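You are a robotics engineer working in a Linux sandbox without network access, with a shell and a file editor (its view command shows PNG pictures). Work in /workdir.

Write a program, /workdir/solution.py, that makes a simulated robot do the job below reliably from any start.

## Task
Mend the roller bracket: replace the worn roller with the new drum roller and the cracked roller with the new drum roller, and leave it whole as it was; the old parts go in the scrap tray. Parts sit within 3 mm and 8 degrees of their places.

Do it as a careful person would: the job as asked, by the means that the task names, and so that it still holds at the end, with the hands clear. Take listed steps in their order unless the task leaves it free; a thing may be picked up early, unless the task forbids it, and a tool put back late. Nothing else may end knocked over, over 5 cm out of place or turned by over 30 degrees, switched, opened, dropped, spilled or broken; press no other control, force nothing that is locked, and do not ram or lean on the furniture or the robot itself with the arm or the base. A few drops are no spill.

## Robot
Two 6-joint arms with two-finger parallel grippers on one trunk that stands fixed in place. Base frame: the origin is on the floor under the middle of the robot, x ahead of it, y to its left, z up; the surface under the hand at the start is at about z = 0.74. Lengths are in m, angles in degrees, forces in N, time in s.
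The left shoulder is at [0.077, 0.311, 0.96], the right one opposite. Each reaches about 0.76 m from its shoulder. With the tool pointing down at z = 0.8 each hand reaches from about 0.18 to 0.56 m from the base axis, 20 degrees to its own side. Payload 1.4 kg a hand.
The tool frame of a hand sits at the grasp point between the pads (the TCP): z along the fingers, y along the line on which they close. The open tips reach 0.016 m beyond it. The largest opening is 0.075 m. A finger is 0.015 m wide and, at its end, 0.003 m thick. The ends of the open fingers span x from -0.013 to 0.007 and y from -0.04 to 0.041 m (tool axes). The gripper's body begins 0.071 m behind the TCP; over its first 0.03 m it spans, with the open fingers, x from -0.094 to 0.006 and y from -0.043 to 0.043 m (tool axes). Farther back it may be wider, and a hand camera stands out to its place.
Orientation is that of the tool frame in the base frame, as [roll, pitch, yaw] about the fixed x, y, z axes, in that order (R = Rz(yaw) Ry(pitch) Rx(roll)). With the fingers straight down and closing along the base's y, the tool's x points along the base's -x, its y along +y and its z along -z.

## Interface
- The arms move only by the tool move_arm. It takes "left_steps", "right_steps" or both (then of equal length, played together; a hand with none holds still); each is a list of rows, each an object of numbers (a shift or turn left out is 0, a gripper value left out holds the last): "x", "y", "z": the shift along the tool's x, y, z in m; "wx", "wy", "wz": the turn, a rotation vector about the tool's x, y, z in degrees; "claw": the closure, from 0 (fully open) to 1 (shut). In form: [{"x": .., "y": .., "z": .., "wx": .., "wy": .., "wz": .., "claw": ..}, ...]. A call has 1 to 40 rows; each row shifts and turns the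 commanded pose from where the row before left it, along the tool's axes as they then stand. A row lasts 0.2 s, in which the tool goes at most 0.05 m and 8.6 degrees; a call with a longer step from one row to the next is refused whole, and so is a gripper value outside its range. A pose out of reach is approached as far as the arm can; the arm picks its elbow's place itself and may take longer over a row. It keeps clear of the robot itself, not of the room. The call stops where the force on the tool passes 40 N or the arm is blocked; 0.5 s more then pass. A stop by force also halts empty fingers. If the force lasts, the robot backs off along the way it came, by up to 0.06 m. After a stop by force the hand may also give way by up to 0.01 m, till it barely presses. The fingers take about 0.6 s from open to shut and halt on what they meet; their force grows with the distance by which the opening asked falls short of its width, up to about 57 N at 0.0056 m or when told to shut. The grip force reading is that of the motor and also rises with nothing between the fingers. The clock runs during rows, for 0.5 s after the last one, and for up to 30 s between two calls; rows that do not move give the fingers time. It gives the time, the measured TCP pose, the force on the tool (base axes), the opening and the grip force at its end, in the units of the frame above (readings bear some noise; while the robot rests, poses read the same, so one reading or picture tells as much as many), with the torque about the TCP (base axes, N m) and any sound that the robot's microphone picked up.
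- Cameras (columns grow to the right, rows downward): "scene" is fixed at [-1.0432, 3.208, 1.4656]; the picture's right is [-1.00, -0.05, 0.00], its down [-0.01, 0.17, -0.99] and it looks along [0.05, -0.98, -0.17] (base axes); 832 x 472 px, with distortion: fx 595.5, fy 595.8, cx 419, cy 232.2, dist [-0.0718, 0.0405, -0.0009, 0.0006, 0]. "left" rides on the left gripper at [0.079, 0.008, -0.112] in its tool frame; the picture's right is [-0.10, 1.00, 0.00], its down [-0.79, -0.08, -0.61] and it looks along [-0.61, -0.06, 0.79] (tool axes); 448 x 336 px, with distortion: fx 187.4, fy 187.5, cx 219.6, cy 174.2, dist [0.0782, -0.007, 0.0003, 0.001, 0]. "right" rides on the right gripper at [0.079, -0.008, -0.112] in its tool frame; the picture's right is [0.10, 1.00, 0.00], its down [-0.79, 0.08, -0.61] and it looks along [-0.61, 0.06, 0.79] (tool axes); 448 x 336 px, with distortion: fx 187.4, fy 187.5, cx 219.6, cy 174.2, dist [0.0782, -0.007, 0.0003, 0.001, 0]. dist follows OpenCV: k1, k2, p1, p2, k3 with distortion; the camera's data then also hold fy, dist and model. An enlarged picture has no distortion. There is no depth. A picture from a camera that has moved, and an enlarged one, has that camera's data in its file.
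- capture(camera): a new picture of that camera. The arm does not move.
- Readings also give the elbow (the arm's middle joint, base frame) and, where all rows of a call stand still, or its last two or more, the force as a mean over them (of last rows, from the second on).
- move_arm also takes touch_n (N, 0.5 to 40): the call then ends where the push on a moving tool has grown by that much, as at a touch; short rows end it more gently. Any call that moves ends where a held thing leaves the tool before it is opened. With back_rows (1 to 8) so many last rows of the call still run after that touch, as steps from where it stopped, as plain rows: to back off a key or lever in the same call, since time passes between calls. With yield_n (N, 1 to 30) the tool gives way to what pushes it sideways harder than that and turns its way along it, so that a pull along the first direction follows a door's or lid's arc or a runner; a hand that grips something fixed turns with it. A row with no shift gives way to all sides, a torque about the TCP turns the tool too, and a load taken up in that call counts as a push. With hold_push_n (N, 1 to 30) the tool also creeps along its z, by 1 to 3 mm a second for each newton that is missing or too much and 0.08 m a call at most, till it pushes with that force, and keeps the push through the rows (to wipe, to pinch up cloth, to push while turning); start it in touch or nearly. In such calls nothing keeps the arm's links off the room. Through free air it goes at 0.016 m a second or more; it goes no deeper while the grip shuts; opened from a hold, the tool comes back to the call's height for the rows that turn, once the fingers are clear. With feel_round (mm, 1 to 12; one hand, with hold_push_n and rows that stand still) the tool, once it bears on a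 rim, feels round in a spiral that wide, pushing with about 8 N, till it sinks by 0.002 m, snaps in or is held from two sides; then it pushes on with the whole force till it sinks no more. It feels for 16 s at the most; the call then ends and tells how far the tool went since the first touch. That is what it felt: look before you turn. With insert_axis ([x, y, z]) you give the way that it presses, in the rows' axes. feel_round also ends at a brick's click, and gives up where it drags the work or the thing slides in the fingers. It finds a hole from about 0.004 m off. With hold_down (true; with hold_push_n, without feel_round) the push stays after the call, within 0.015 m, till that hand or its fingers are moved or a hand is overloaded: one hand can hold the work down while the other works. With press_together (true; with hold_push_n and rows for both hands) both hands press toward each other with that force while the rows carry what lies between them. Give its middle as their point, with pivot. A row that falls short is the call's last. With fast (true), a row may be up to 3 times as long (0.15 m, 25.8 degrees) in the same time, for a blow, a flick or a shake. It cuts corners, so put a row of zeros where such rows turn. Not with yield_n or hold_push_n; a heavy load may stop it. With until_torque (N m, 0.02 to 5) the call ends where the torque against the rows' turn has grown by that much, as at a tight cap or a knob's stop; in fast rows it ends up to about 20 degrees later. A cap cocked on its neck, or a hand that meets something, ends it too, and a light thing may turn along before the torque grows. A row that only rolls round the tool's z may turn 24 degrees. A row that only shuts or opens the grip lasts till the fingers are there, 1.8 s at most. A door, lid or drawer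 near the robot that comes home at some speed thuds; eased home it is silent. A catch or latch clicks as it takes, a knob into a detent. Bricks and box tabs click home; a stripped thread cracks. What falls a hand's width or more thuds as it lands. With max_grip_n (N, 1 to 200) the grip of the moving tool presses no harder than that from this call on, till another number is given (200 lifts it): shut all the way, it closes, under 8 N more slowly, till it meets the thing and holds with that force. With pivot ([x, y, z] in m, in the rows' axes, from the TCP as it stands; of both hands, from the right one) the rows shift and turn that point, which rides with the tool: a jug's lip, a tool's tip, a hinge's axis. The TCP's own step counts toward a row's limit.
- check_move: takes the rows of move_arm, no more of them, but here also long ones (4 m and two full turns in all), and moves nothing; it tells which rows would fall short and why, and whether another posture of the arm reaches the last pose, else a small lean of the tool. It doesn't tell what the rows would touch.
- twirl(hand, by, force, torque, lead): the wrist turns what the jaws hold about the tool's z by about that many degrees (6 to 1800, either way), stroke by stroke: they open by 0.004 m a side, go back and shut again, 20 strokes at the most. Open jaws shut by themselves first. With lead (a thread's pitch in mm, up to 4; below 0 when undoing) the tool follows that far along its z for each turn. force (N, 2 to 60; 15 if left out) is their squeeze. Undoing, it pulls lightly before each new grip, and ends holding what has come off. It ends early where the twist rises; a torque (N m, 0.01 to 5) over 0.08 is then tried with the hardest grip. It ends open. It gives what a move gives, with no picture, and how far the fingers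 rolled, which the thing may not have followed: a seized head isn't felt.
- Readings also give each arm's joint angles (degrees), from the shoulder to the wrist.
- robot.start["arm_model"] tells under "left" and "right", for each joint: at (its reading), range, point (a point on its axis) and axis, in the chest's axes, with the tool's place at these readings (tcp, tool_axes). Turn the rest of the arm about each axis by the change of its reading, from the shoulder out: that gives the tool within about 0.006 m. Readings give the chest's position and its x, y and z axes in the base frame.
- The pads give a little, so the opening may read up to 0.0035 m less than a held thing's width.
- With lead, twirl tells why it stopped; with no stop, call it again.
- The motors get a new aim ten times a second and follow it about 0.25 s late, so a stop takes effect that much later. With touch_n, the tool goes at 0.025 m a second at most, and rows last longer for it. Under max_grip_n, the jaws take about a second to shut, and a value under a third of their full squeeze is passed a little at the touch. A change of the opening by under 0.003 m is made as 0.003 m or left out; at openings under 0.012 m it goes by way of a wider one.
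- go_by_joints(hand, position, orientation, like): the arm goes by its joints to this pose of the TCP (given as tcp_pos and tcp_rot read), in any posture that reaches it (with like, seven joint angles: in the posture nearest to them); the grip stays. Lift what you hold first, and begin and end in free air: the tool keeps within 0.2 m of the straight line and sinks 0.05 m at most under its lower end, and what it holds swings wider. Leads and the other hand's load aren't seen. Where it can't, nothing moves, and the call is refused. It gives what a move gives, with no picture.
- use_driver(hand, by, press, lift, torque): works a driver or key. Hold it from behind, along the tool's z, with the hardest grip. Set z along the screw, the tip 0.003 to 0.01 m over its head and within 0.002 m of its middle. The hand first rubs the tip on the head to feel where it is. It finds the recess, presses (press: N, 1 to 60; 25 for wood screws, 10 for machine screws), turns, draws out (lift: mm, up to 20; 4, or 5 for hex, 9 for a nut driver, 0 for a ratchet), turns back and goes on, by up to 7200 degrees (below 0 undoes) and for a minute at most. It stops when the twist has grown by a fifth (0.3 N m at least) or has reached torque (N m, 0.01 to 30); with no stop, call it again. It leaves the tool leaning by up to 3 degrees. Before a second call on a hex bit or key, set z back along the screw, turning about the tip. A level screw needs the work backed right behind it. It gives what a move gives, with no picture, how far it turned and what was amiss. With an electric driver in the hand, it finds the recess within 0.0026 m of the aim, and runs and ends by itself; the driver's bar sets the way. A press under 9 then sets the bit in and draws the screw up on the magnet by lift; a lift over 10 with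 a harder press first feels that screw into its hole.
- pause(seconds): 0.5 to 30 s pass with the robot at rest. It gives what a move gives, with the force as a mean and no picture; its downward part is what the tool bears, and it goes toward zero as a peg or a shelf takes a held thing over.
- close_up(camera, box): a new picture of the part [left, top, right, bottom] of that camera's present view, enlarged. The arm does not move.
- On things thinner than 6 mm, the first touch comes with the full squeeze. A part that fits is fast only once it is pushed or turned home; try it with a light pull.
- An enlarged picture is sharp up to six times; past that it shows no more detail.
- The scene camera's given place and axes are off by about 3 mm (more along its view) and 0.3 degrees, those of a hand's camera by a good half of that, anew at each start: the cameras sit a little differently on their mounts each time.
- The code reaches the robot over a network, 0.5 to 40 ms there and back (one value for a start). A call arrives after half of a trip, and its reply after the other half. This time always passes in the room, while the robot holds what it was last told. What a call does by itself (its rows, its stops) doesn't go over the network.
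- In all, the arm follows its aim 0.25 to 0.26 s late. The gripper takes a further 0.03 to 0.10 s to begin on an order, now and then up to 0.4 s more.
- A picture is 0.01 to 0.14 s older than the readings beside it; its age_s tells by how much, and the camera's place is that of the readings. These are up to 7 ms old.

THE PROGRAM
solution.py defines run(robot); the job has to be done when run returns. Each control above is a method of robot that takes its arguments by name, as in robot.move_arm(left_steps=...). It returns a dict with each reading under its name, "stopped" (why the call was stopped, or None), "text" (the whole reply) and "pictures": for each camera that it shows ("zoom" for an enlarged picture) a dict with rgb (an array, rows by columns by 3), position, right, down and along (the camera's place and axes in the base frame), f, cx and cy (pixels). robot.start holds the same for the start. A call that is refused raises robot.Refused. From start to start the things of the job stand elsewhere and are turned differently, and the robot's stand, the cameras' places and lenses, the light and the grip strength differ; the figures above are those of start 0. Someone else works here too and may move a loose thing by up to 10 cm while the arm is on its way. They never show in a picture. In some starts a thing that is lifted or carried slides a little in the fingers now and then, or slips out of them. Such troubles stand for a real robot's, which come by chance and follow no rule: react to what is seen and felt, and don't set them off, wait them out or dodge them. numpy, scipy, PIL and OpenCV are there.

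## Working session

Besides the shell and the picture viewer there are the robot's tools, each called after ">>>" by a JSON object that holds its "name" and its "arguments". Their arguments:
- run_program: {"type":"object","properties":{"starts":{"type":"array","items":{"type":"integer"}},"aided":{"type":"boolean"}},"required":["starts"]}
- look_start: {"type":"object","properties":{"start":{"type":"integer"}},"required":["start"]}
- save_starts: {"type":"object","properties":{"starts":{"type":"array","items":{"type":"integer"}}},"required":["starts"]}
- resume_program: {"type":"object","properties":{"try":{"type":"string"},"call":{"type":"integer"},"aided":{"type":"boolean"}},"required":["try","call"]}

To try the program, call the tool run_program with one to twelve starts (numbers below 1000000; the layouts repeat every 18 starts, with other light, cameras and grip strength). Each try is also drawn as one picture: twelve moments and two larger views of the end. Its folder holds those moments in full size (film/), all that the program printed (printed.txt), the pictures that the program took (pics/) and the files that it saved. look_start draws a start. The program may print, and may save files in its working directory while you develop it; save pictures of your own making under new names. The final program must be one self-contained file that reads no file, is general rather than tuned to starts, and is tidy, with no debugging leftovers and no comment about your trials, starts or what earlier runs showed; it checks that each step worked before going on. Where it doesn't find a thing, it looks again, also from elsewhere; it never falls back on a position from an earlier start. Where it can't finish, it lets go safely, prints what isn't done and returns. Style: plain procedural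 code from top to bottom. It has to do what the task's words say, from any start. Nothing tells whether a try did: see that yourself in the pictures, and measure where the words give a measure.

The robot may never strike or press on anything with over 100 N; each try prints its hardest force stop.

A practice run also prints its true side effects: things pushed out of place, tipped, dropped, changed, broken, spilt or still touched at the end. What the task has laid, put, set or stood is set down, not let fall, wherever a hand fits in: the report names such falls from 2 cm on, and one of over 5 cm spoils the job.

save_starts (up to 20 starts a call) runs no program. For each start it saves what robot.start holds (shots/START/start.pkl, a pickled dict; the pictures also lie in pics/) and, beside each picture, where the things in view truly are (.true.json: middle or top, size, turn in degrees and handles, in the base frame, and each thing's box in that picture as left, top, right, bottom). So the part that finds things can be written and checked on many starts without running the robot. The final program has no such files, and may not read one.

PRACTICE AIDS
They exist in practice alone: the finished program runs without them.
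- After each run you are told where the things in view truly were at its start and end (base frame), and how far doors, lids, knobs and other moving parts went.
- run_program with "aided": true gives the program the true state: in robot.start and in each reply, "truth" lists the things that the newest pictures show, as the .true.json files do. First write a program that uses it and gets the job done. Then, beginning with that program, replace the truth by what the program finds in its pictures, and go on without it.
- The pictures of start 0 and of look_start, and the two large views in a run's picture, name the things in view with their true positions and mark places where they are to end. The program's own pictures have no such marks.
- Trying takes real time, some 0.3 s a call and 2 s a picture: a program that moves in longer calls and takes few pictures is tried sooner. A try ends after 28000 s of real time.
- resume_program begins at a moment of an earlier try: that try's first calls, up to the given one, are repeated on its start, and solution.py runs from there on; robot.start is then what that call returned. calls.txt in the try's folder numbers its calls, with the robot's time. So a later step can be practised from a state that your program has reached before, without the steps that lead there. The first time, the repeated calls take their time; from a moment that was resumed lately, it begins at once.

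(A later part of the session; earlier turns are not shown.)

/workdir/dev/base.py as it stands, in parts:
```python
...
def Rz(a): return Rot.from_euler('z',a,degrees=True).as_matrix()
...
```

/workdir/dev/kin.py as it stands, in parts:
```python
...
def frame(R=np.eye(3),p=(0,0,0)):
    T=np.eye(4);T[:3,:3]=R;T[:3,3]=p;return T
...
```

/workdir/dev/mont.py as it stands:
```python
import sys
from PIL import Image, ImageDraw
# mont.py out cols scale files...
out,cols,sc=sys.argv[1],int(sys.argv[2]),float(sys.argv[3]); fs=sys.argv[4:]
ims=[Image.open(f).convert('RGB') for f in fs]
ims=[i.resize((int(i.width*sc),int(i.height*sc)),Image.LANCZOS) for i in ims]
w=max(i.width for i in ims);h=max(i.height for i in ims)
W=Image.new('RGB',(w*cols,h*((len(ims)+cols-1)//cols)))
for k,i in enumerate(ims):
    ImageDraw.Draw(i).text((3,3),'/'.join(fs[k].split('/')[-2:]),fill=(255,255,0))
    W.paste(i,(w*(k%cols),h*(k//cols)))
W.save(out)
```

View /tmp/a.png

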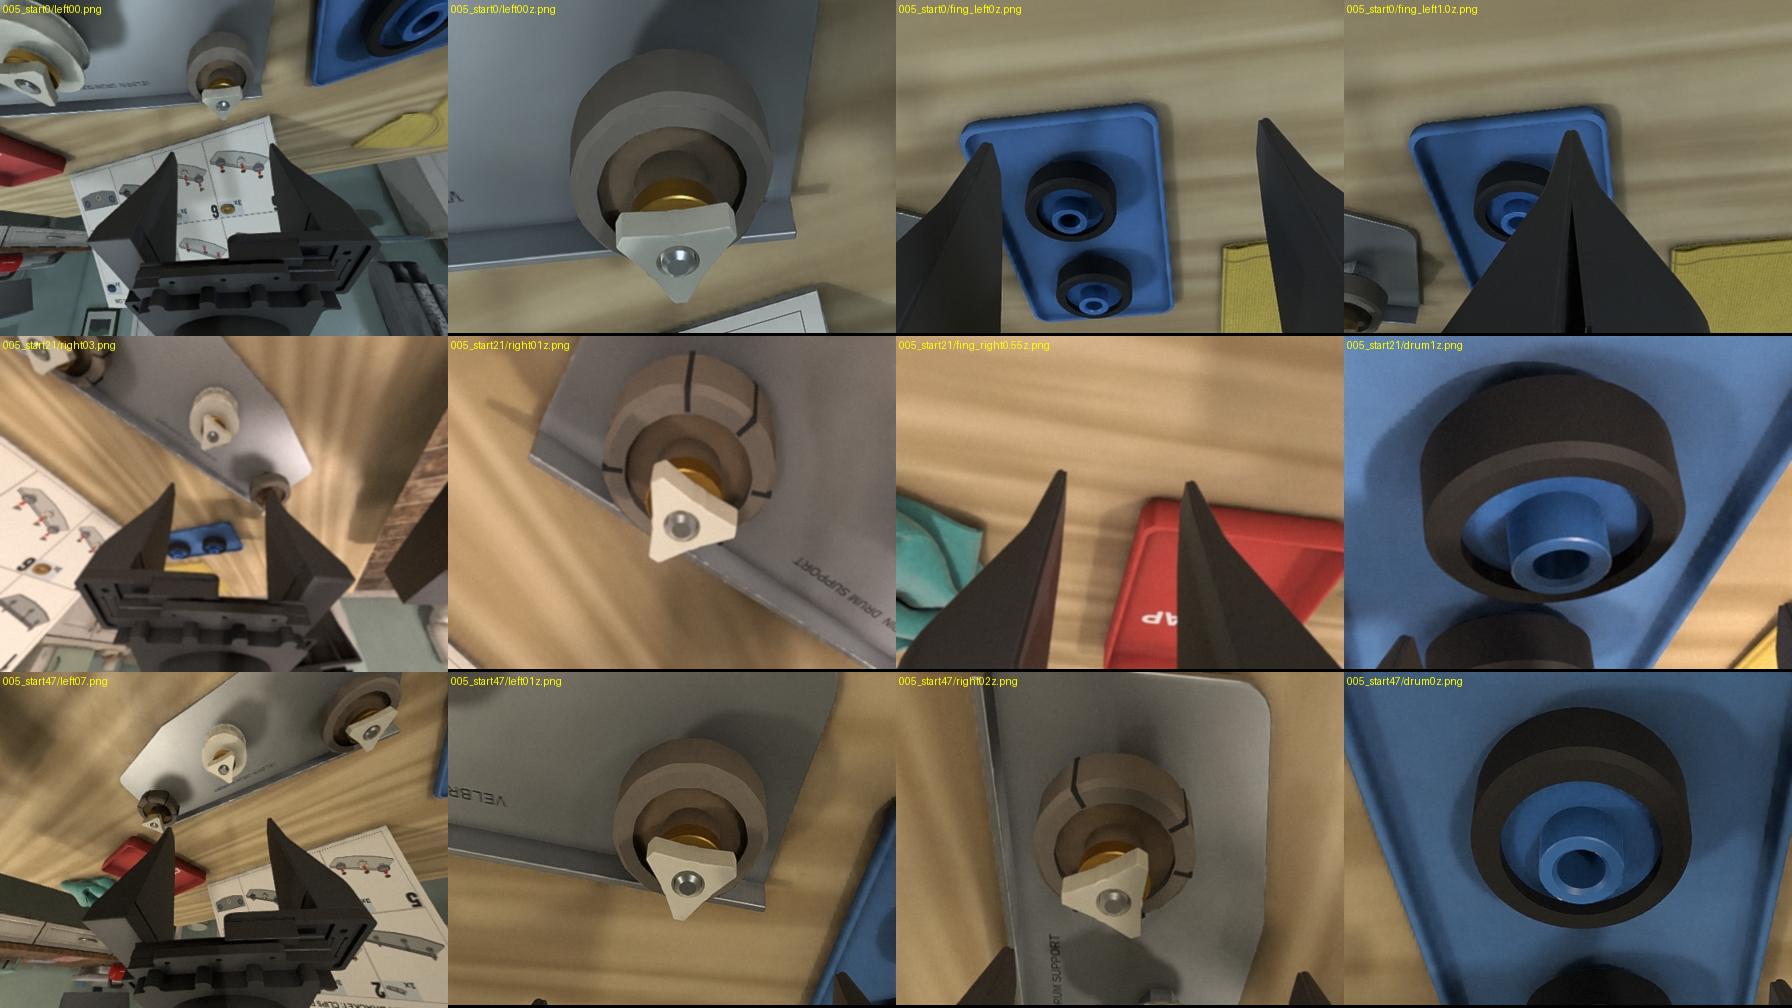

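```bash
cd /workdir; cat > /tmp/o.py <<'E'
import sys;sys.path.insert(0,'dev')
from kin import *; from base import *
d=pickle.load(open('runs/002_start0/a.pkl','rb'));p=d['pic']
im=cv2.resize(p['rgb'][0:200,150:448],None,fx=5,fy=5,interpolation=cv2.INTER_CUBIC)
for u in range(150,448,20): cv2.line(im,((u-150)*5+2,0),((u-150)*5+2,10),(255,255,0)); cv2.putText(im,str(u),((u-150)*5,22),0,0.4,(255,255,0))
for v in range(0,200,20): cv2.line(im,(0,v*5+2),(10,v*5+2),(255,255,0)); cv2.putText(im,str(v),(12,v*5+6),0,0.4,(255,255,0))
Image.fromarray(im).save('/tmp/a.png')
E
python3 /tmp/o.py
```

```text
(no output)
```

View /tmp/a.png

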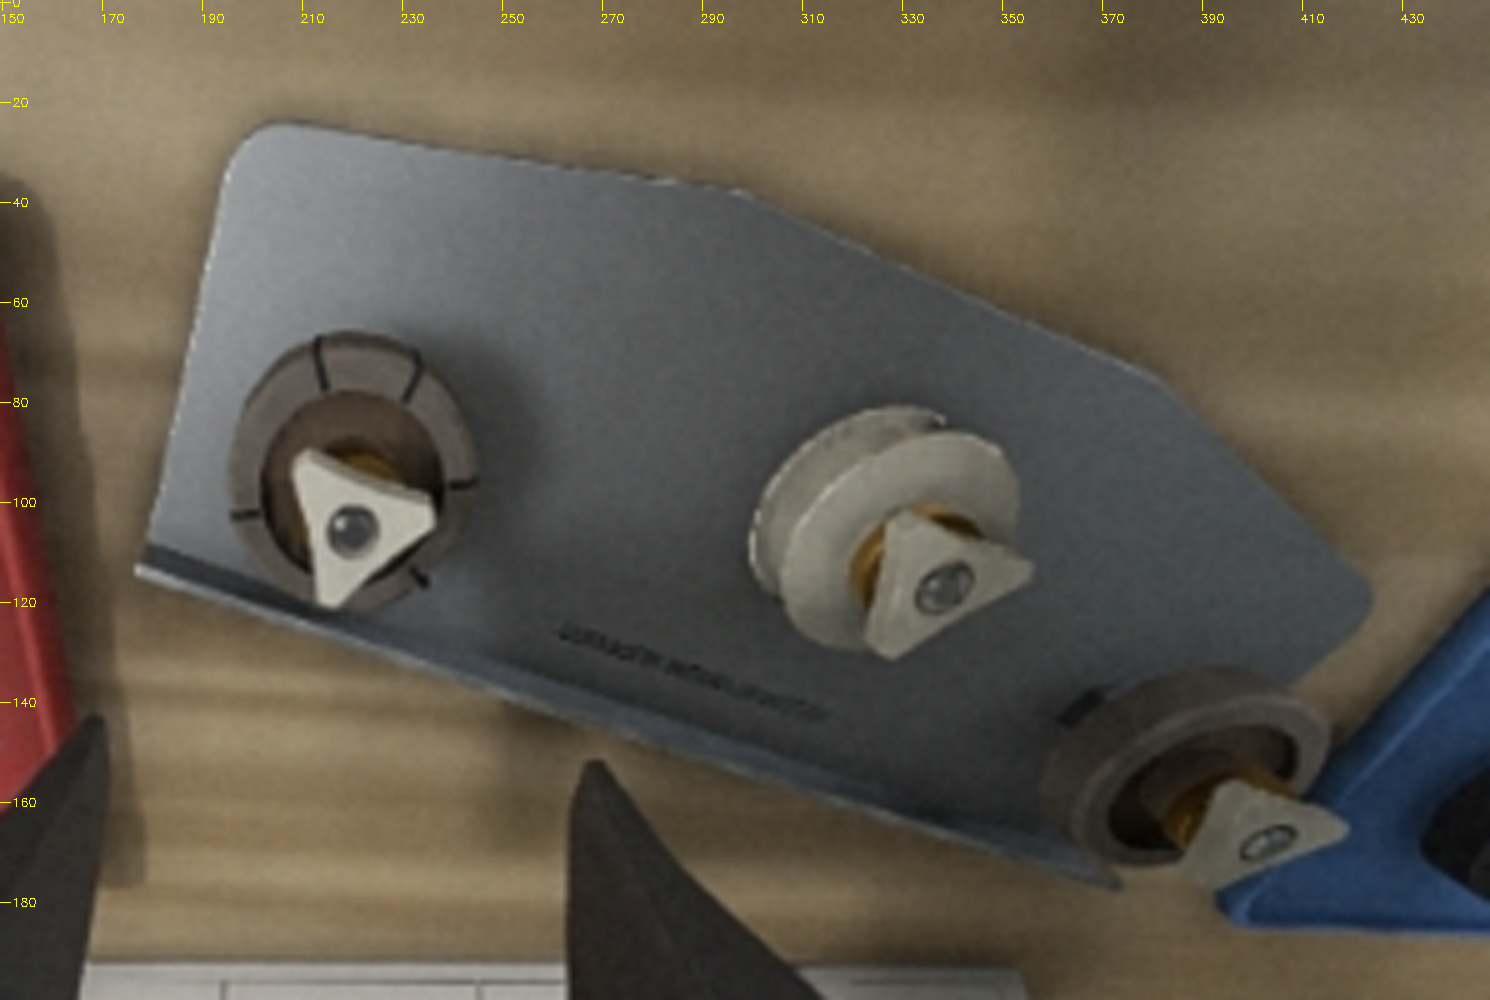

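```bash
cd /workdir; cat > /tmp/o.py <<'E'
import sys;sys.path.insert(0,'dev')
from kin import *; from base import *
from scipy.optimize import least_squares
d=pickle.load(open('runs/002_start0/a.pkl','rb'));p=d['pic']
K=np.array([[p['f'],0,p['cx']],[0,p['fy'],p['cy']],[0,0,1]])
px=lambda u,v:((u-2)/5+150,(v-2)/5)
uv=np.array([px(353,531),px(946,588),px(1270,843),px(136,572),px(1123,889),px(742,190),px(1160,378),px(148,542)])
n=cv2.undistortPoints(uv[:,None],K,np.array(p['dist']))[:,0]
Rc=np.array([p['right'],p['down'],p['along']]).T
T0=np.linalg.inv(frame(Rc,p['position']))@frame(Rz(-107),[0.467,0.048,0.74])
def f(x):
    R=Rot.from_rotvec(x[:3]).as_matrix()@T0[:3,:3];t=T0[:3,3]+x[3:6]
    X=np.array([[125,15,74],[0,-15,74],[-125,15,74],[170,62.5,x[6]],[-170,62.5,x[6]],[x[7],-62.5,4],[-x[7],-62.5,4],[170,x[8],4]])/1000
    Y=X@R.T+t
    return ((Y[:,:2]/Y[:,2:]-n)*187).ravel()
s=least_squares(f,[0,0,0,0,0,0,16,60,58]);print(s.x,s.fun.round(1)); x=s.x
R=Rot.from_rotvec(x[:3]).as_matrix()@T0[:3,:3];t=T0[:3,3]+x[3:6]
print(np.degrees(x[:3]))
def back(u,v,z):
    m=cv2.undistortPoints(np.array([[px(u,v)]]),K,np.array(p['dist']))[0,0]
    o=-R.T@t; dd=R.T@np.r_[m,1]; return ((o+dd*(z-o[2])/dd[2])*1000).round(1)
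for u,v in [(228,175),(190,340),(290,122),(500,153),(255,128),(742,190),(1160,378),(1368,585),(1372,610),(1300,680)]: print(u,v,back(u,v,0.004))
for u,v in [(298,458),(295,472),(435,512),(436,527),(318,605),(335,605)]: print(u,v,back(u,v,0.072)-[125,15,0])
E
python3 /tmp/o.py
```

```text
[-6.05109876e-03  5.31398787e-03 -3.68906670e-02 -3.05089505e-03
 -5.42188998e-03  1.16840941e-03  2.19361210e+01  5.99132911e+01
  6.09735432e+01] [ 0.3  0.3 -0.1  0.3  0.3  0.7  0.5 -0.  -0.5  0.6 -0.4 -0.9 -0.6 -0.9
  0.4  0.1]
[-0.34670242  0.30446908 -2.11367953]
228 175 [169.9 -25.8   4. ]
190 340 [170.8   8.2   4. ]
290 122 [159.4 -39.1   4. ]
500 153 [113.7 -50.    4. ]
255 128 [166.4 -35.5   4. ]
742 190 [ 58.9 -61.9   4. ]
1160 378 [-61.6 -61.9   4. ]
1368 585 [-160.   -38.8    4. ]
1372 610 [-168.2  -33.8    4. ]
1300 680 [-171.   -11.6    4. ]
298 458 [15.6 -9.2 72. ]
295 472 [15.4 -6.5 72. ]
435 512 [-14.7  -9.   72. ]
436 527 [-16.2  -6.2  72. ]
318 605 [ 2.  18.5 72. ]
335 605 [-1.6 17.2 72. ]
```

```bash
cd /workdir; cat > dev/vis.py <<'E'
import numpy as np, cv2
from scipy.spatial import ConvexHull
from scipy.spatial.transform import Rotation as Rot
MM=0.001
def frame(R=np.eye(3),p=(0,0,0)):
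    T=np.eye(4);T[:3,:3]=R;T[:3,3]=p;return T
def apply(T,X): return np.asarray(X)@T[:3,:3].T+T[:3,3]
def inv(T): return np.linalg.inv(T)
def camera_frame(pic): return frame(Rot.from_matrix(np.array([pic['right'],pic['down'],pic['along']]).T).as_matrix(),pic['position'])
def prepare(pic):
    v=dict(pic); v['frame']=camera_frame(pic)
    log=np.log(cv2.GaussianBlur(pic['rgb'].astype(np.float32),(0,0),0.9)+15)
    r,g,b=cv2.split(log)
    tone=cv2.merge([(r+g+b)/3,1.5*cv2.GaussianBlur(r-b,(0,0),0.6),1.0*cv2.GaussianBlur(r+b-2*g,(0,0),0.6)])
    gx=cv2.Sobel(tone,cv2.CV_32F,1,0)/8; gy=cv2.Sobel(tone,cv2.CV_32F,0,1)/8
    v['tensor']=cv2.merge([(gx*gx).sum(2),(gx*gy).sum(2),(gy*gy).sum(2)])
    v['grain']=float(np.sqrt(np.percentile(v['tensor'][...,0]+v['tensor'][...,2],40)))
    v['tone']=tone
    return v
def project(v,X):
    c=(np.asarray(X)-v['frame'][:3,3])@v['frame'][:3,:3]
    z=np.maximum(c[...,2],1e-3); x=c[...,0]/z; y=c[...,1]/z
    if 'dist' in v:
        k1,k2,p1,p2,_=v['dist']; r2=np.minimum(x*x+y*y,4); k=1+k1*r2+k2*r2*r2
        x,y=x*k+2*p1*x*y+p2*(r2+2*x*x),y*k+p1*(r2+2*y*y)+2*p2*x*y
    return np.stack([v['cx']+v['f']*x,v['cy']+v.get('fy',v['f'])*y],-1)
def circle(r,z,n=48,at=(0,0)):
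    a=np.arange(n)*2*np.pi/n; c,s,o=np.cos(a),np.sin(a),np.zeros(n)
    return np.c_[(at[0]+r*c)*MM,(at[1]+r*s)*MM,(o+z)*MM,-s,c,o]
def line(a,b,n):
    a,b=np.array(a,float),np.array(b,float); t=(np.arange(n)[:,None]+0.5)/n
    return np.c_[(a+(b-a)*t)*MM,np.tile((b-a)/np.linalg.norm(b-a),(n,1))]
def hull(pts):
    return np.unique(ConvexHull(np.asarray(pts)).equations.round(6),axis=0)
def drum(profile,at=(0,0)):
    return hull(np.vstack([circle(r,z,20,at)[:,:3] for r,z in profile]))
def shape(edges=(),barrels=(),solids=()):
    return dict(edges=np.vstack(edges),barrels=list(barrels),solids=list(solids))
def moved_solids(solids,T): return [s@inv(T) for s in solids]
def placed(sh,T):
    e=sh['edges']
    return dict(edges=np.c_[apply(T,e[:,:3]),e[:,3:]@T[:3,:3].T],barrels=[(x+T[0,3]/MM,y+T[1,3]/MM,r,a+T[2,3]/MM,b+T[2,3]/MM) for x,y,r,a,b in sh['barrels']],solids=moved_solids(sh['solids'],T))
def joined(*shs): return shape([s['edges'] for s in shs],sum([s['barrels'] for s in shs],[]),sum([s['solids'] for s in shs],[]))
def hidden(P,eye,solids,margin=-0.0003):
    out=np.zeros(len(P),bool)
    for s in solids:
        a=P@s[:,:3].T+s[:,3]-margin; b=s[:,:3]@eye+s[:,3]-margin
        t=a/np.where(np.abs(a-b)<1e-12,1e-12,a-b)
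        enter=np.where((a>0)&(b<=0),t,0).max(1); leave=np.where((a<=0)&(b>0),t,1).min(1)
        out|=(enter<leave)&~((a>0)&(b>0)).any(1)
    return out
def all_edges(sh,eye):
    E=[sh['edges']]
    for x,y,r,z0,z1 in sh['barrels']:
        d=eye[:2]/MM-(x,y); base=np.arctan2(d[1],d[0]); half=np.arccos(min(1,r/max(np.hypot(*d),1e-6)))
        for a in(base-half,base+half):
            px,py=x+r*np.cos(a),y+r*np.sin(a); E.append(line((px,py,z0),(px,py,z1),6))
    return np.vstack(E)
def seen_edges(v,sh,T,screens=(),index=False):
    eye=apply(inv(T),v['frame'][:3,3]); E=all_edges(sh,eye)
    X=apply(T,E[:,:3]); uv=project(v,X); h,w=v['rgb'].shape[:2]
    ok=(uv[:,0]>3)&(uv[:,0]<w-4)&(uv[:,1]>3)&(uv[:,1]<h-4)
    ok[ok]=~hidden(E[ok,:3],eye,sh['solids'])&~hidden(X[ok],v['frame'][:3,3],screens,0.0015)
    d=project(v,X+E[:,3:]@T[:3,:3].T*1e-4)-uv; L=np.linalg.norm(d,axis=1)+1e-12
    nrm=np.c_[-d[:,1],d[:,0]]/L[:,None]
    if index: return X[ok],uv[ok],nrm[ok],np.flatnonzero(ok)
    return X[ok],uv[ok],nrm[ok]
def strength(v,tensor,nx,ny):
    across=tensor[...,0]*nx*nx+2*tensor[...,1]*nx*ny+tensor[...,2]*ny*ny
    along=tensor[...,0]+tensor[...,2]-across
    return np.sqrt(np.maximum(across-2*along,0)),np.sqrt(np.maximum(across,0))
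def ridges(v,uv,nrm,reach):
    o=np.arange(-reach-1,reach+2,dtype=np.float32)
    xy=(uv[:,None]+nrm[:,None]*o[None,:,None]).astype(np.float32)
    g,a=strength(v,cv2.remap(v['tensor'],xy[...,0],xy[...,1],cv2.INTER_LINEAR),nrm[:,:1],nrm[:,1:])
    l,m,r=a[:,:-2],a[:,1:-1],a[:,2:]
    peak=(m>=l)&(m>r); sub=np.where(peak,0.5*(r-l)/np.maximum(2*m-l-r,1e-9),0)
    g=g[:,1:-1]; knee=3*v['grain']+0.004
    return o[1:-1]+sub,peak*g*g/(g*g+knee*knee)
def nudged(T,x,pivot):
    R=Rot.from_rotvec(x[3:]).as_matrix(); return frame(R,pivot-R@pivot+x[:3])@T
def offsets(o,s,d,sigma):
    w=s*np.exp(-0.5*((o-d[:,None])/sigma)**2); tot=w.sum(1)
    return (w*o).sum(1)/(tot+1e-9),tot/(tot+0.25)
def fit(v,sh,T,screens=(),sigmas=(5,3,2,1.2),spread=(0.02,0.02,0.02,0.1,0.1,0.1),prior=None):
    prior=T if prior is None else prior
    spread=np.array(spread)
    for sigma in sigmas:
        X,uv,nrm=seen_edges(v,sh,T,screens)
        if len(X)<12: return T,0.0
        o,s=ridges(v,uv,nrm,int(3*sigma+3)); pivot=X.mean(0); M=np.eye(4)
        G=np.stack([((project(v,X+e*1e-5)-uv)*nrm).sum(1)/1e-5 for e in np.eye(3)],1)
        J=np.c_[G,np.cross(X-pivot,G)]
        A=np.eye(6); A[:3,3:]=np.cross(np.eye(3),T[:3,3]-pivot).T
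        for _ in range(6):
            d=((project(v,apply(M,X))-uv)*nrm).sum(1); t,w=offsets(o,s,d,sigma); w=w/(sigma*sigma*2)
            N=M@T; e=np.r_[prior[:3,3]-N[:3,3],Rot.from_matrix(prior[:3,:3]@N[:3,:3].T).as_rotvec()]
            B=A/spread[:,None]
            x=np.linalg.solve(J.T@(J*w[:,None])+B.T@B,J.T@(w*(t-d))+B.T@(e/spread))
            M=nudged(M,x,pivot)
        T=M@T
    return T,agreement(v,sh,T,screens)
def agreement(v,sh,T,screens=()):
    X,uv,nrm=seen_edges(v,sh,T,screens)
    if len(X)<12: return 0.0
    o,s=ridges(v,uv,nrm,3)
    return float((s*np.exp(-0.5*(o/1.2)**2)).max(1).mean())
def edge_maps(v,blur):
    key=('maps',blur)
    if key not in v:
        maps=[]; knee=3*v['grain']+0.004
        for a in np.arange(12)*np.pi/12:
            g,_=strength(v,v['tensor'],np.cos(a),np.sin(a)); m=(g*g/(g*g+knee*knee)).astype(np.float32)
            m=cv2.GaussianBlur(cv2.dilate(m,np.ones((blur,blur))),(0,0),0.4*blur)
            maps.append(m-0.5*cv2.GaussianBlur(m,(0,0),3*blur))
        v[key]=np.array(maps)
    return v[key]
def slide(v,sh,T,reach,screens=(),scales=(0.92,1,1.08),keep=3,blur=3,about_camera=False):
    """Likely poses when the shape is slid across the picture by up to reach pixels."""
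    maps=np.pad(edge_maps(v,blur),((0,0),(reach,reach),(reach,reach))); eye=v['frame'][:3,3]; found=[]
    for k in scales:
        X,_,_=seen_edges(v,sh,T,screens)
        if len(X)<12: return []
        S=frame(p=(X.mean(0)-eye)*(k-1))@T
        X,uv,nrm=seen_edges(v,sh,S,screens)
        if len(X)<12: continue
        b=np.round(np.arctan2(nrm[:,1],nrm[:,0])*12/np.pi).astype(int)%12
        total=sum(maps[i,y:y+2*reach+1:2,x:x+2*reach+1:2] for i,(x,y) in zip(b,np.round(uv).astype(int)))/len(X)
        ys,xs=np.nonzero(total==cv2.dilate(total,np.ones((5,5))))
        c=X.mean(0); depth=(c-eye)@v['frame'][:3,2]
        for j in np.argsort(-total[ys,xs])[:keep]:
            d=v['frame'][:3,:2]@np.array([2*xs[j]-reach,2*ys[j]-reach])*depth/v['f']
            if about_camera:
                a=c-eye; w=np.cross(a,d)/(a@a); found.append((total[ys[j],xs[j]],nudged(S,np.r_[0,0,0,w],eye)))
            else: found.append((total[ys[j],xs[j]],frame(p=d)@S))
    return [S for _,S in sorted(found,key=lambda f:-f[0])[:keep*2]]
def overlay(v,items,sc=2,screens=()):
    im=cv2.resize(v['rgb'],None,fx=sc,fy=sc,interpolation=cv2.INTER_CUBIC)
    im=(255*(im/255.)**0.8).astype(np.uint8)
    for (sh,T),col in zip(items,[(0,255,0),(255,0,255),(255,255,0),(0,255,255)]*3):
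        _,uv,n=seen_edges(v,sh,T,screens)
        for u in uv: cv2.circle(im,tuple(np.round(((u+0.5)*sc-0.5)*8).astype(int)),6,col,-1,cv2.LINE_AA,3)
    return im
E
cat > dev/pm.py <<'E'
from vis import *
P=dict(tR=29,tz0=7,tz1=27,tcz=2.5,tcr=2,tin=21.5,hubR=11,bore=6,borec=7.3,sR=12.3,sz=7,sc=0.4,cv=17,cw=2,cf=10,cz0=63,cz1=72,chole=6.6,tipR=3.3,shR=5.5,tipz=74,tipz0=71.5,
 pz=4,fz=22,fy=62.5,fy0=60,px=170,py=62.5,ky=-37,kx=60,iR=24.5,iz0=26,iz1=50,rz=21,sx=125,sy=15,iy=-15)
def roller(P,new):
    p=P;R=p['tR']
    e=[circle(R,p['tz0']+p['tcz']),circle(R,p['tz1']-p['tcz']),circle(R-p['tcr'],p['tz1']),circle(p['tin'],p['tz1']),circle(R-p['tcr'],p['tz0'])]
    if new: e+=[circle(p['hubR'],34,32),circle(p['bore'],34-(p['borec']-p['bore']),24),circle(p['borec'],34,24)]
    return shape(e,[(0,0,R,p['tz0']+p['tcz'],p['tz1']-p['tcz']),(0,0,p['hubR'],26,33)],[drum([(R-p['tcr'],p['tz0']),(R,p['tz0']+p['tcz']),(R,p['tz1']-p['tcz']),(R-p['tcr'],p['tz1'])]),drum([(p['hubR'],0),(p['hubR'],31)])])
def spacer(P):
    p=P
    return shape([circle(p['sR'],0,36),circle(p['sR'],p['sz']-p['sc'],36)],[(0,0,p['sR'],0,p['sz'])],[drum([(p['sR'],0),(p['sR'],p['sz'])])])
def clip(P):
    p=P;pts=[]
    for k in range(3):
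        a=np.radians(120*k);R=np.array([[np.cos(a),-np.sin(a)],[np.sin(a),np.cos(a)]])
        pts+=[R@[p['cw'],p['cv']],R@[-p['cw'],p['cv']],R@(p['cf']*np.array([-np.sqrt(3)/2,0.5]))]
    e=[];h=p['cz1']-p['cz0']
    for i in range(9):
        a,b=pts[i],pts[(i+1)%9];n=2 if i%3==0 else 7
        e+=[line([*a,h],[*b,h],n),line([*a,0],[*b,0],n)]
        if i%3!=2:e.append(line([*a,1],[*a,h-1],2))
    e.append(circle(p['chole'],h,20))
    return shape(e,[],[hull([[*(q*0.97*MM),z*MM] for q in pts for z in(0,h)])])
def plate(P):
    p=P;z=p['pz'];x=p['px'];e=[]
    for s in(1,-1):
        e+=[line((s*x,p['fy0'],z),(s*x,p['ky']+9,z),20),line((s*(x-11),p['ky']+11*(-p['py']-p['ky'])/(x-p['kx']),z),(s*p['kx'],-p['py'],z),22),line((s*x,p['fy0'],z),(s*x,p['fy0'],p['fz']),3)]
    e+=[line((p['kx'],-p['py'],z),(-p['kx'],-p['py'],z),24),line((x,p['fy'],p['fz']),(-x,p['fy'],p['fz']),64),line((x,p['fy0'],z),(-x,p['fy0'],z),32)]
    return shape(e,[],[])
def idler(P):
    p=P
    return shape([circle(p['iR'],p['iz0']),circle(p['iR'],p['iz1'])],[],[drum([(p['iR'],p['iz1']-1),(p['iR'],p['iz1'])]),drum([(20,p['iz0']),(20,p['iz1'])])])
def bracket(P):
    p=P;out=[plate(P)];tip=shape([circle(p['tipR'],p['tipz'],12)])
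    s,c,r=spacer(P),clip(P),roller(P,False)
    for x,y,w in((p['sx'],p['sy'],r),(-p['sx'],p['sy'],r),(0,p['iy'],None)):
        at=lambda z:frame(p=np.array([x,y,z])*MM)
        out+=[placed(w,at(p['rz'])) if w else placed(idler(P),at(0)),placed(s,at(p['rz']+34)),placed(c,at(p['cz0'])),placed(tip,at(0))]
    return joined(*out)
E
cat > /tmp/t1.py <<'E'
import sys;sys.path.insert(0,'dev')
from pm import *; from base import *
import glob,time
B=bracket(P); res={}
for run,c,yaw in(('0',(0.467,0.048),-107),('21',(0.403,0.027),-59),('47',(0.356,0.092),-99)):
  T0=frame(Rz(yaw),[*c,0.74])
  for f in sorted(glob.glob(f'runs/005_start{run}/[lr]*[0-9].pkl')):
    t=time.time()
    v=prepare(pickle.load(open(f,'rb'))['pic'])
    T,s=max((fit(v,B,S,sigmas=(4,2.5,1.5,1)) for S in slide(v,B,T0,30,about_camera=True,keep=2)),key=lambda x:x[1])
    vz=prepare(pickle.load(open(f[:-4]+'z.pkl','rb'))['pic'])
    Tz,sz=fit(vz,B,T,sigmas=(4,2.5,1.5,1))
    res[f]=(T,s,Tz,sz)
    print(f[-20:],round(s,2),round(sz,2),round(v['grain'],4),round(vz['grain'],4),Rot.from_matrix(T[:3,:3]@T0[:3,:3].T).as_rotvec(degrees=True).round(1),Rot.from_matrix(Tz[:3,:3]@T0[:3,:3].T).as_rotvec(degrees=True).round(1),round(time.time()-t,2))
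    if f.endswith('left00.pkl') or f.endswith('right01.pkl'):
        Image.fromarray(overlay(v,[(B,T)])).save(f'/tmp/o_{run}_{f[-6:-4]}.png');Image.fromarray(overlay(vz,[(B,Tz)])).save(f'/tmp/o_{run}_{f[-6:-4]}z.png')
pickle.dump(res,open('/tmp/res.pkl','wb'))
E
python3 /tmp/t1.py | awk 'NR%3==0'; python3 dev/mont.py /tmp/a.png 2 1 /tmp/o_0_00*.png /tmp/o_21_01*.png
```

```text
05_start0/left02.pkl 0.61 0.63 0.0149 0.0057 [-2.6 -3.6 -0. ] [-2.2 -3.8  0.4] 0.28
05_start0/left05.pkl 0.67 0.69 0.0152 0.0052 [-2.8 -3.9 -0.5] [-2.2 -3.7 -0.4] 0.24
05_start0/left08.pkl 0.64 0.62 0.0138 0.005 [-2.7 -4.1 -0.2] [-2.3 -3.8 -0.1] 0.29
05_start0/left11.pkl 0.6 0.62 0.0152 0.0053 [-3.2 -2.7  0.2] [-3.4 -2.6 -0.2] 0.3
05_start0/left14.pkl 0.64 0.64 0.0129 0.0055 [-2.7 -4.   0.2] [-2.5 -3.7  0.3] 0.31
5_start0/right01.pkl 0.43 0.66 0.0143 0.0093 [-1.6 -1.   1.5] [-1.6 -1.2  1.4] 0.31
5_start0/right04.pkl 0.38 0.6 0.0147 0.0107 [-1.8 -1.3  1. ] [-1.6 -1.3  0.8] 0.32
5_start0/right07.pkl 0.53 0.55 0.0168 0.0089 [-1.3 -1.   1. ] [-1.2 -1.5  1.1] 0.26
5_start0/right10.pkl 0.56 0.63 0.0159 0.0097 [-1.5 -0.8  1. ] [-1.5 -1.   1. ] 0.29
5_start0/right13.pkl 0.55 0.56 0.0154 0.0106 [-1.6 -1.   0.4] [-1.8 -1.2  0.3] 0.3
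5_start21/left00.pkl 0.42 0.56 0.0159 0.008 [-4.5  2.3  1.5] [-4.6  2.1  1.7] 0.3
5_start21/left03.pkl 0.51 0.58 0.0164 0.0067 [-3.4  2.9  2.9] [-2.9  2.4  2.7] 0.23
5_start21/left06.pkl 0.53 0.64 0.0165 0.0079 [-3.7  2.2  3. ] [-3.8  2.5  3.2] 0.3
5_start21/left09.pkl 0.52 0.67 0.0166 0.0073 [-3.2  1.4  3.3] [-3.2  1.7  3.5] 0.3
5_start21/left12.pkl 0.58 0.58 0.0138 0.0083 [-4.   1.5  3.1] [-3.7  2.1  2.7] 0.32
5_start21/left15.pkl 0.55 0.59 0.0143 0.0078 [-3.9  2.6  2.7] [-3.9  2.1  2.7] 0.24
_start21/right02.pkl 0.46 0.64 0.0142 0.0088 [-0.7  2.7 -3.5] [-0.7  2.9 -3.5] 0.33
_start21/right05.pkl 0.52 0.55 0.0158 0.0089 [-0.8  2.  -4.2] [-0.6  2.  -4.4] 0.21
_start21/right08.pkl 0.51 0.52 0.0162 0.0087 [ 0.5  2.9 -3.5] [ 0.2  2.7 -4.1] 0.23
_start21/right11.pkl 0.51 0.61 0.0154 0.0081 [-0.3  3.3 -3.2] [-0.5  3.1 -3.4] 0.29
_start21/right14.pkl 0.54 0.6 0.0154 0.0083 [ 0.2  2.9 -3.6] [-0.   3.  -3.8] 0.31
5_start47/left01.pkl 0.63 0.65 0.0163 0.0093 [2.1 0.1 2.1] [ 2.3 -0.1  2.2] 0.24
5_start47/left04.pkl 0.62 0.62 0.0159 0.0091 [ 2.  -0.9  2.2] [ 1.8 -0.8  2.2] 0.2
5_start47/left07.pkl 0.59 0.62 0.0162 0.007 [ 1.6 -0.8  1.6] [ 0.9 -1.   1.3] 0.28
5_start47/left10.pkl 0.64 0.69 0.0176 0.0073 [ 2.5 -0.1  1.1] [2.7 0.2 1.2] 0.27
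5_start47/left13.pkl 0.62 0.61 0.0168 0.0095 [ 1.5 -0.4  1.9] [ 1.7 -0.5  2.2] 0.19
_start47/right00.pkl 0.58 0.61 0.0155 0.0092 [-0.5 -2.7 -0.6] [-1.  -2.3 -0.1] 0.28
_start47/right03.pkl 0.53 0.59 0.0175 0.008 [-0.1 -2.6  0. ] [-0.7 -3.   0.3] 0.21
_start47/right06.pkl 0.53 0.59 0.0182 0.0098 [-0.8 -2.3 -0.7] [-0.6 -2.5 -0.7] 0.26
_start47/right09.pkl 0.53 0.62 0.0167 0.0102 [-0.9 -2.4 -0.4] [-0.8 -2.4 -0.4] 0.27
_start47/right12.pkl 0.56 0.6 0.0158 0.0099 [ 0.  -2.5 -1.2] [-0.3 -2.2 -0.5] 0.26
_start47/right15.pkl 0.51 0.6 0.0181 0.0081 [ 0.1 -2.7  0.1] [-0.2 -3.2  0.1] 0.21
```

View /tmp/a.png

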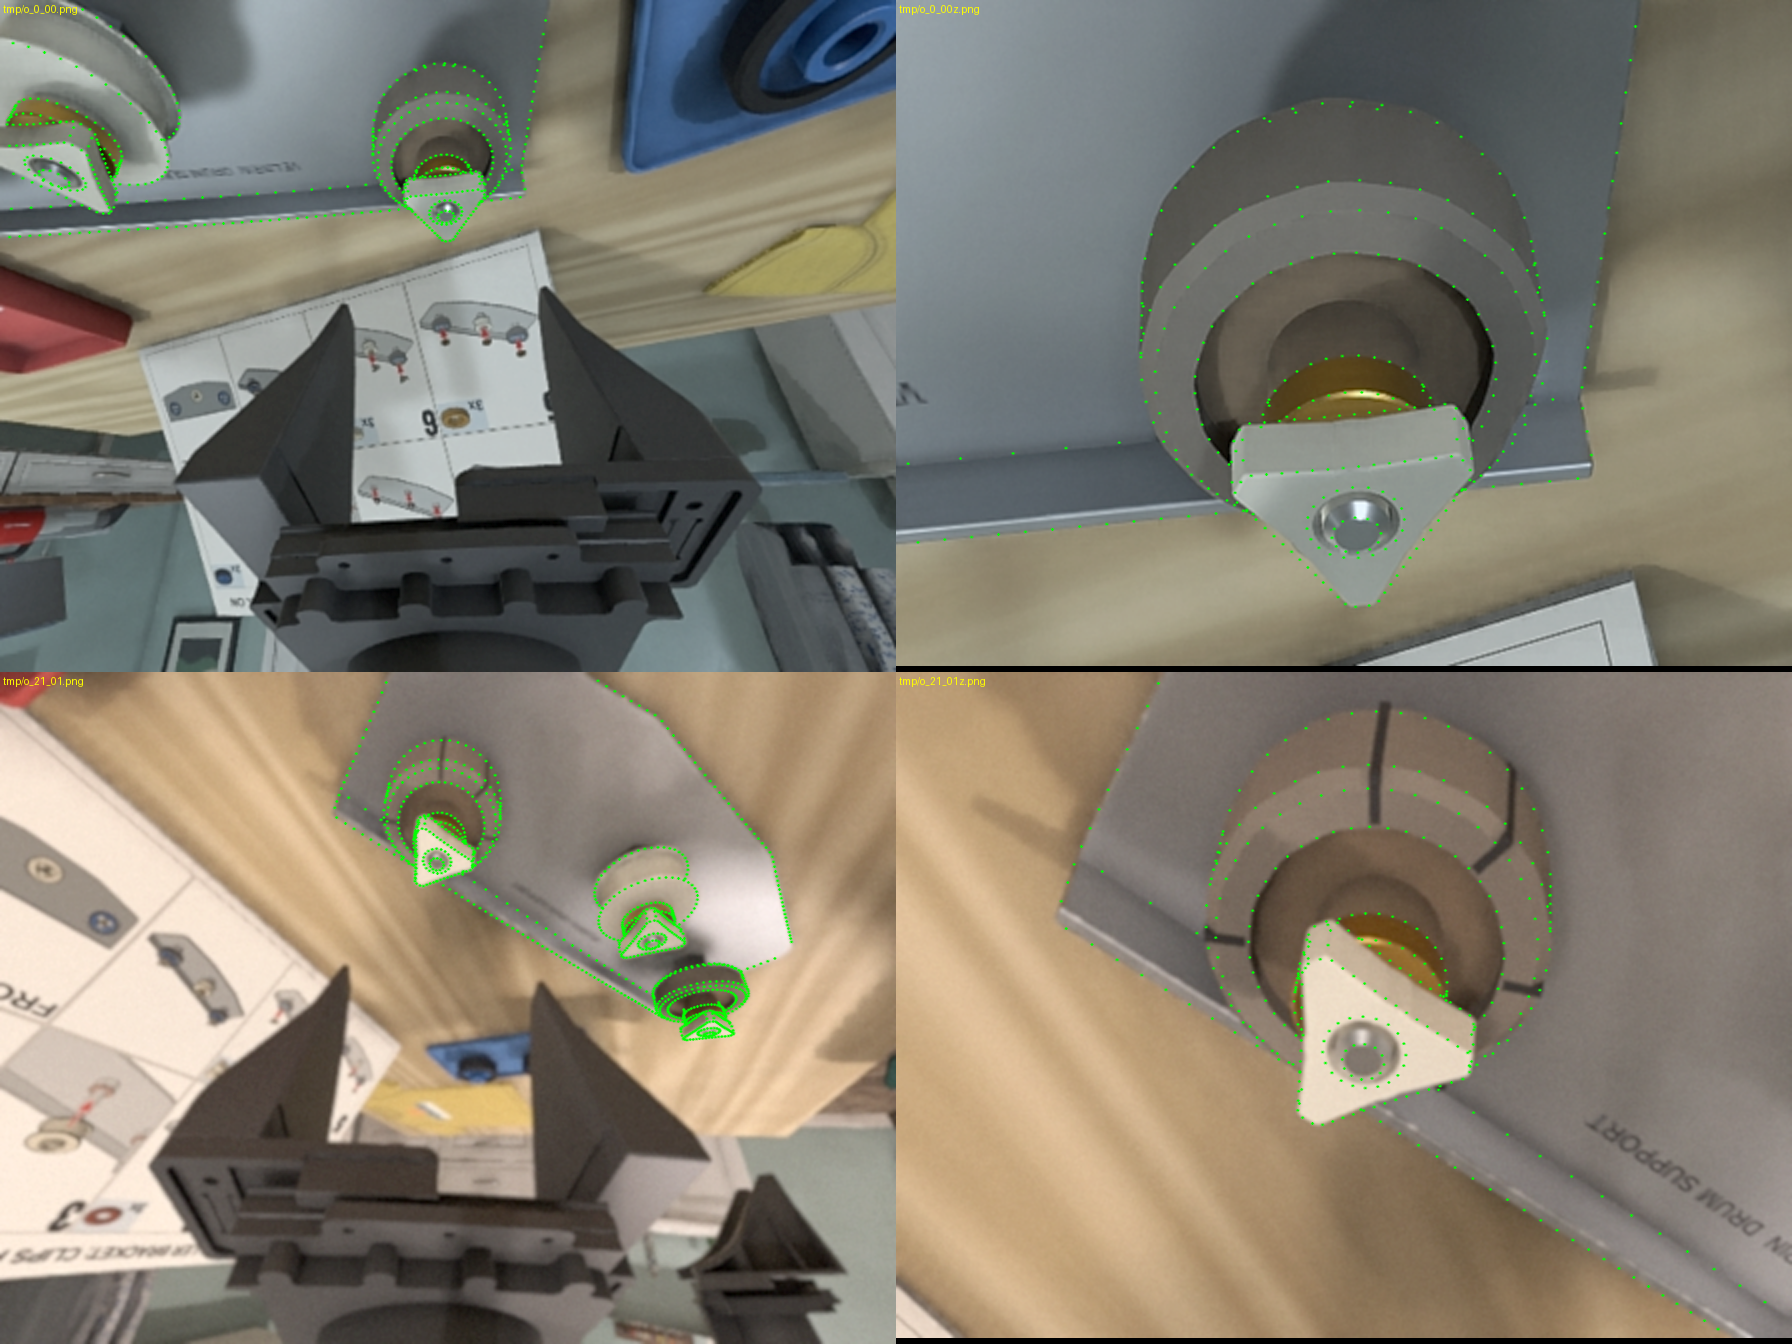

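```bash
cd /workdir; cat > dev/ba.py <<'E'
from vis import *
def bundle(build,P,free,groups,sigmas=(2,1.5,1.2,1,1),spread=None):
    """groups: list of [views, T]"""
    P=dict(P)
    for sigma in sigmas:
        B=build(P); Bs=[build({**P,k:P[k]+0.01}) for k in free]
        H=np.eye(len(free))*1.0; g=np.zeros(len(free)); store=[];sc=[]
        for G in groups:
            Js=[];rs=[];ws=[]
            for v in G[0]:
                T=G[1]
                X,uv,nrm,idx=seen_edges(v,B,T,v.get('screens',()),True)
                if len(X)<10: continue
                eye=apply(inv(T),v['frame'][:3,3])
                o,s=ridges(v,uv,nrm,int(3*sigma+3)); t,w=offsets(o,s,np.zeros(len(X)),sigma)
                Gd=np.stack([((project(v,X+e*1e-5)-uv)*nrm).sum(1)/1e-5 for e in np.eye(3)],1)
                Jp=np.c_[Gd,np.cross(X-T[:3,3],Gd)]
                Jk=np.stack([((apply(T,all_edges(b,eye)[idx,:3])-X)*Gd).sum(1)/0.01 for b in Bs],1)
                Js.append(np.c_[Jp,Jk]);rs.append(t);ws.append(w); sc.append((s*np.exp(-0.5*(o/1.2)**2)).max(1).mean())
            J=np.vstack(Js);r=np.concatenate(rs);w=np.concatenate(ws)
            A=J.T@(J*w[:,None]);b=J.T@(w*r); Ai=np.linalg.inv(A[:6,:6]+np.eye(6)*10)
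            H+=A[6:,6:]-A[6:,:6]@Ai@A[:6,6:]; g+=b[6:]-A[6:,:6]@Ai@b[:6]; store.append((Ai,A[:6,6:],b[:6]))
        d=np.linalg.solve(H,g)
        for k,x in zip(free,d): P[k]=P[k]+x
        for G,(Ai,C,b) in zip(groups,store): G[1]=nudged(G[1],Ai@(b-C@d),G[1][:3,3])
        print(sigma,round(np.mean(sc),3),np.abs(d).max().round(2))
    print({k:round(float(P[k]),2) for k in free}); print('sd',dict(zip(free,np.sqrt(np.diag(np.linalg.inv(H))).round(2).tolist())))
    return P
E
cat > /tmp/t2.py <<'E'
import sys;sys.path.insert(0,'dev')
from pm import *; from base import *; from ba import *
res=pickle.load(open('/tmp/res.pkl','rb'))
groups=[]
for f,(T,s,Tz,sz) in res.items():
    groups.append([[prepare(pickle.load(open(x,'rb'))['pic']) for x in(f,f[:-4]+'z.pkl')],Tz])
free='tR tz0 tz1 tcz tcr tin sR sz cv cw cf cz0 chole tipR tipz pz fz fy fy0 px py ky kx iR iz0 iz1 rz iy'.split()
Q=bundle(bracket,P,free,groups,sigmas=(2,2,2,1.5,1.5,1.2,1.2,1,1,1,1,1))
pickle.dump((Q,{f:g[1] for f,g in zip(res,groups)}),open('dev/ba1.pkl','wb'))
B=bracket(Q)
for i,k in enumerate((0,17,49,70)): Image.fromarray(overlay(groups[k][0][1],[(B,groups[k][1])])).save(f'/tmp/o{i}.png')
E
python3 /tmp/t2.py; python3 dev/mont.py /tmp/a.png 2 1 /tmp/o[0-3].png
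```

```text
2 0.56 1.0
2 0.625 0.28
2 0.629 0.13
1.5 0.627 0.17
1.5 0.636 0.08
1.2 0.638 0.1
1.2 0.642 0.08
1 0.643 0.17
1 0.645 0.2
1 0.646 0.22
1 0.647 0.21
1 0.648 0.2
{'tR': 28.76, 'tz0': 7.36, 'tz1': 26.2, 'tcz': 1.58, 'tcr': 0.59, 'tin': 21.0, 'sR': 12.28, 'sz': 6.34, 'cv': 17.06, 'cw': 2.03, 'cf': 9.36, 'cz0': 63.42, 'chole': 5.64, 'tipR': 2.93, 'tipz': 74.28, 'pz': 5.24, 'fz': 22.02, 'fy': 62.88, 'fy0': 59.58, 'px': 169.72, 'py': 61.7, 'ky': -36.69, 'kx': 59.74, 'iR': 25.07, 'iz0': 26.92, 'iz1': 49.64, 'rz': 21.86, 'iy': -14.9}
sd {'tR': 0.01, 'tz0': 0.03, 'tz1': 0.03, 'tcz': 0.02, 'tcr': 0.01, 'tin': 0.01, 'sR': 0.01, 'sz': 0.03, 'cv': 0.01, 'cw': 0.01, 'cf': 0.01, 'cz0': 0.02, 'chole': 0.01, 'tipR': 0.01, 'tipz': 0.02, 'pz': 0.05, 'fz': 0.07, 'fy': 0.04, 'fy0': 0.04, 'px': 0.02, 'py': 0.02, 'ky': 0.04, 'kx': 0.14, 'iR': 0.01, 'iz0': 0.04, 'iz1': 0.03, 'rz': 0.02, 'iy': 0.02}
```

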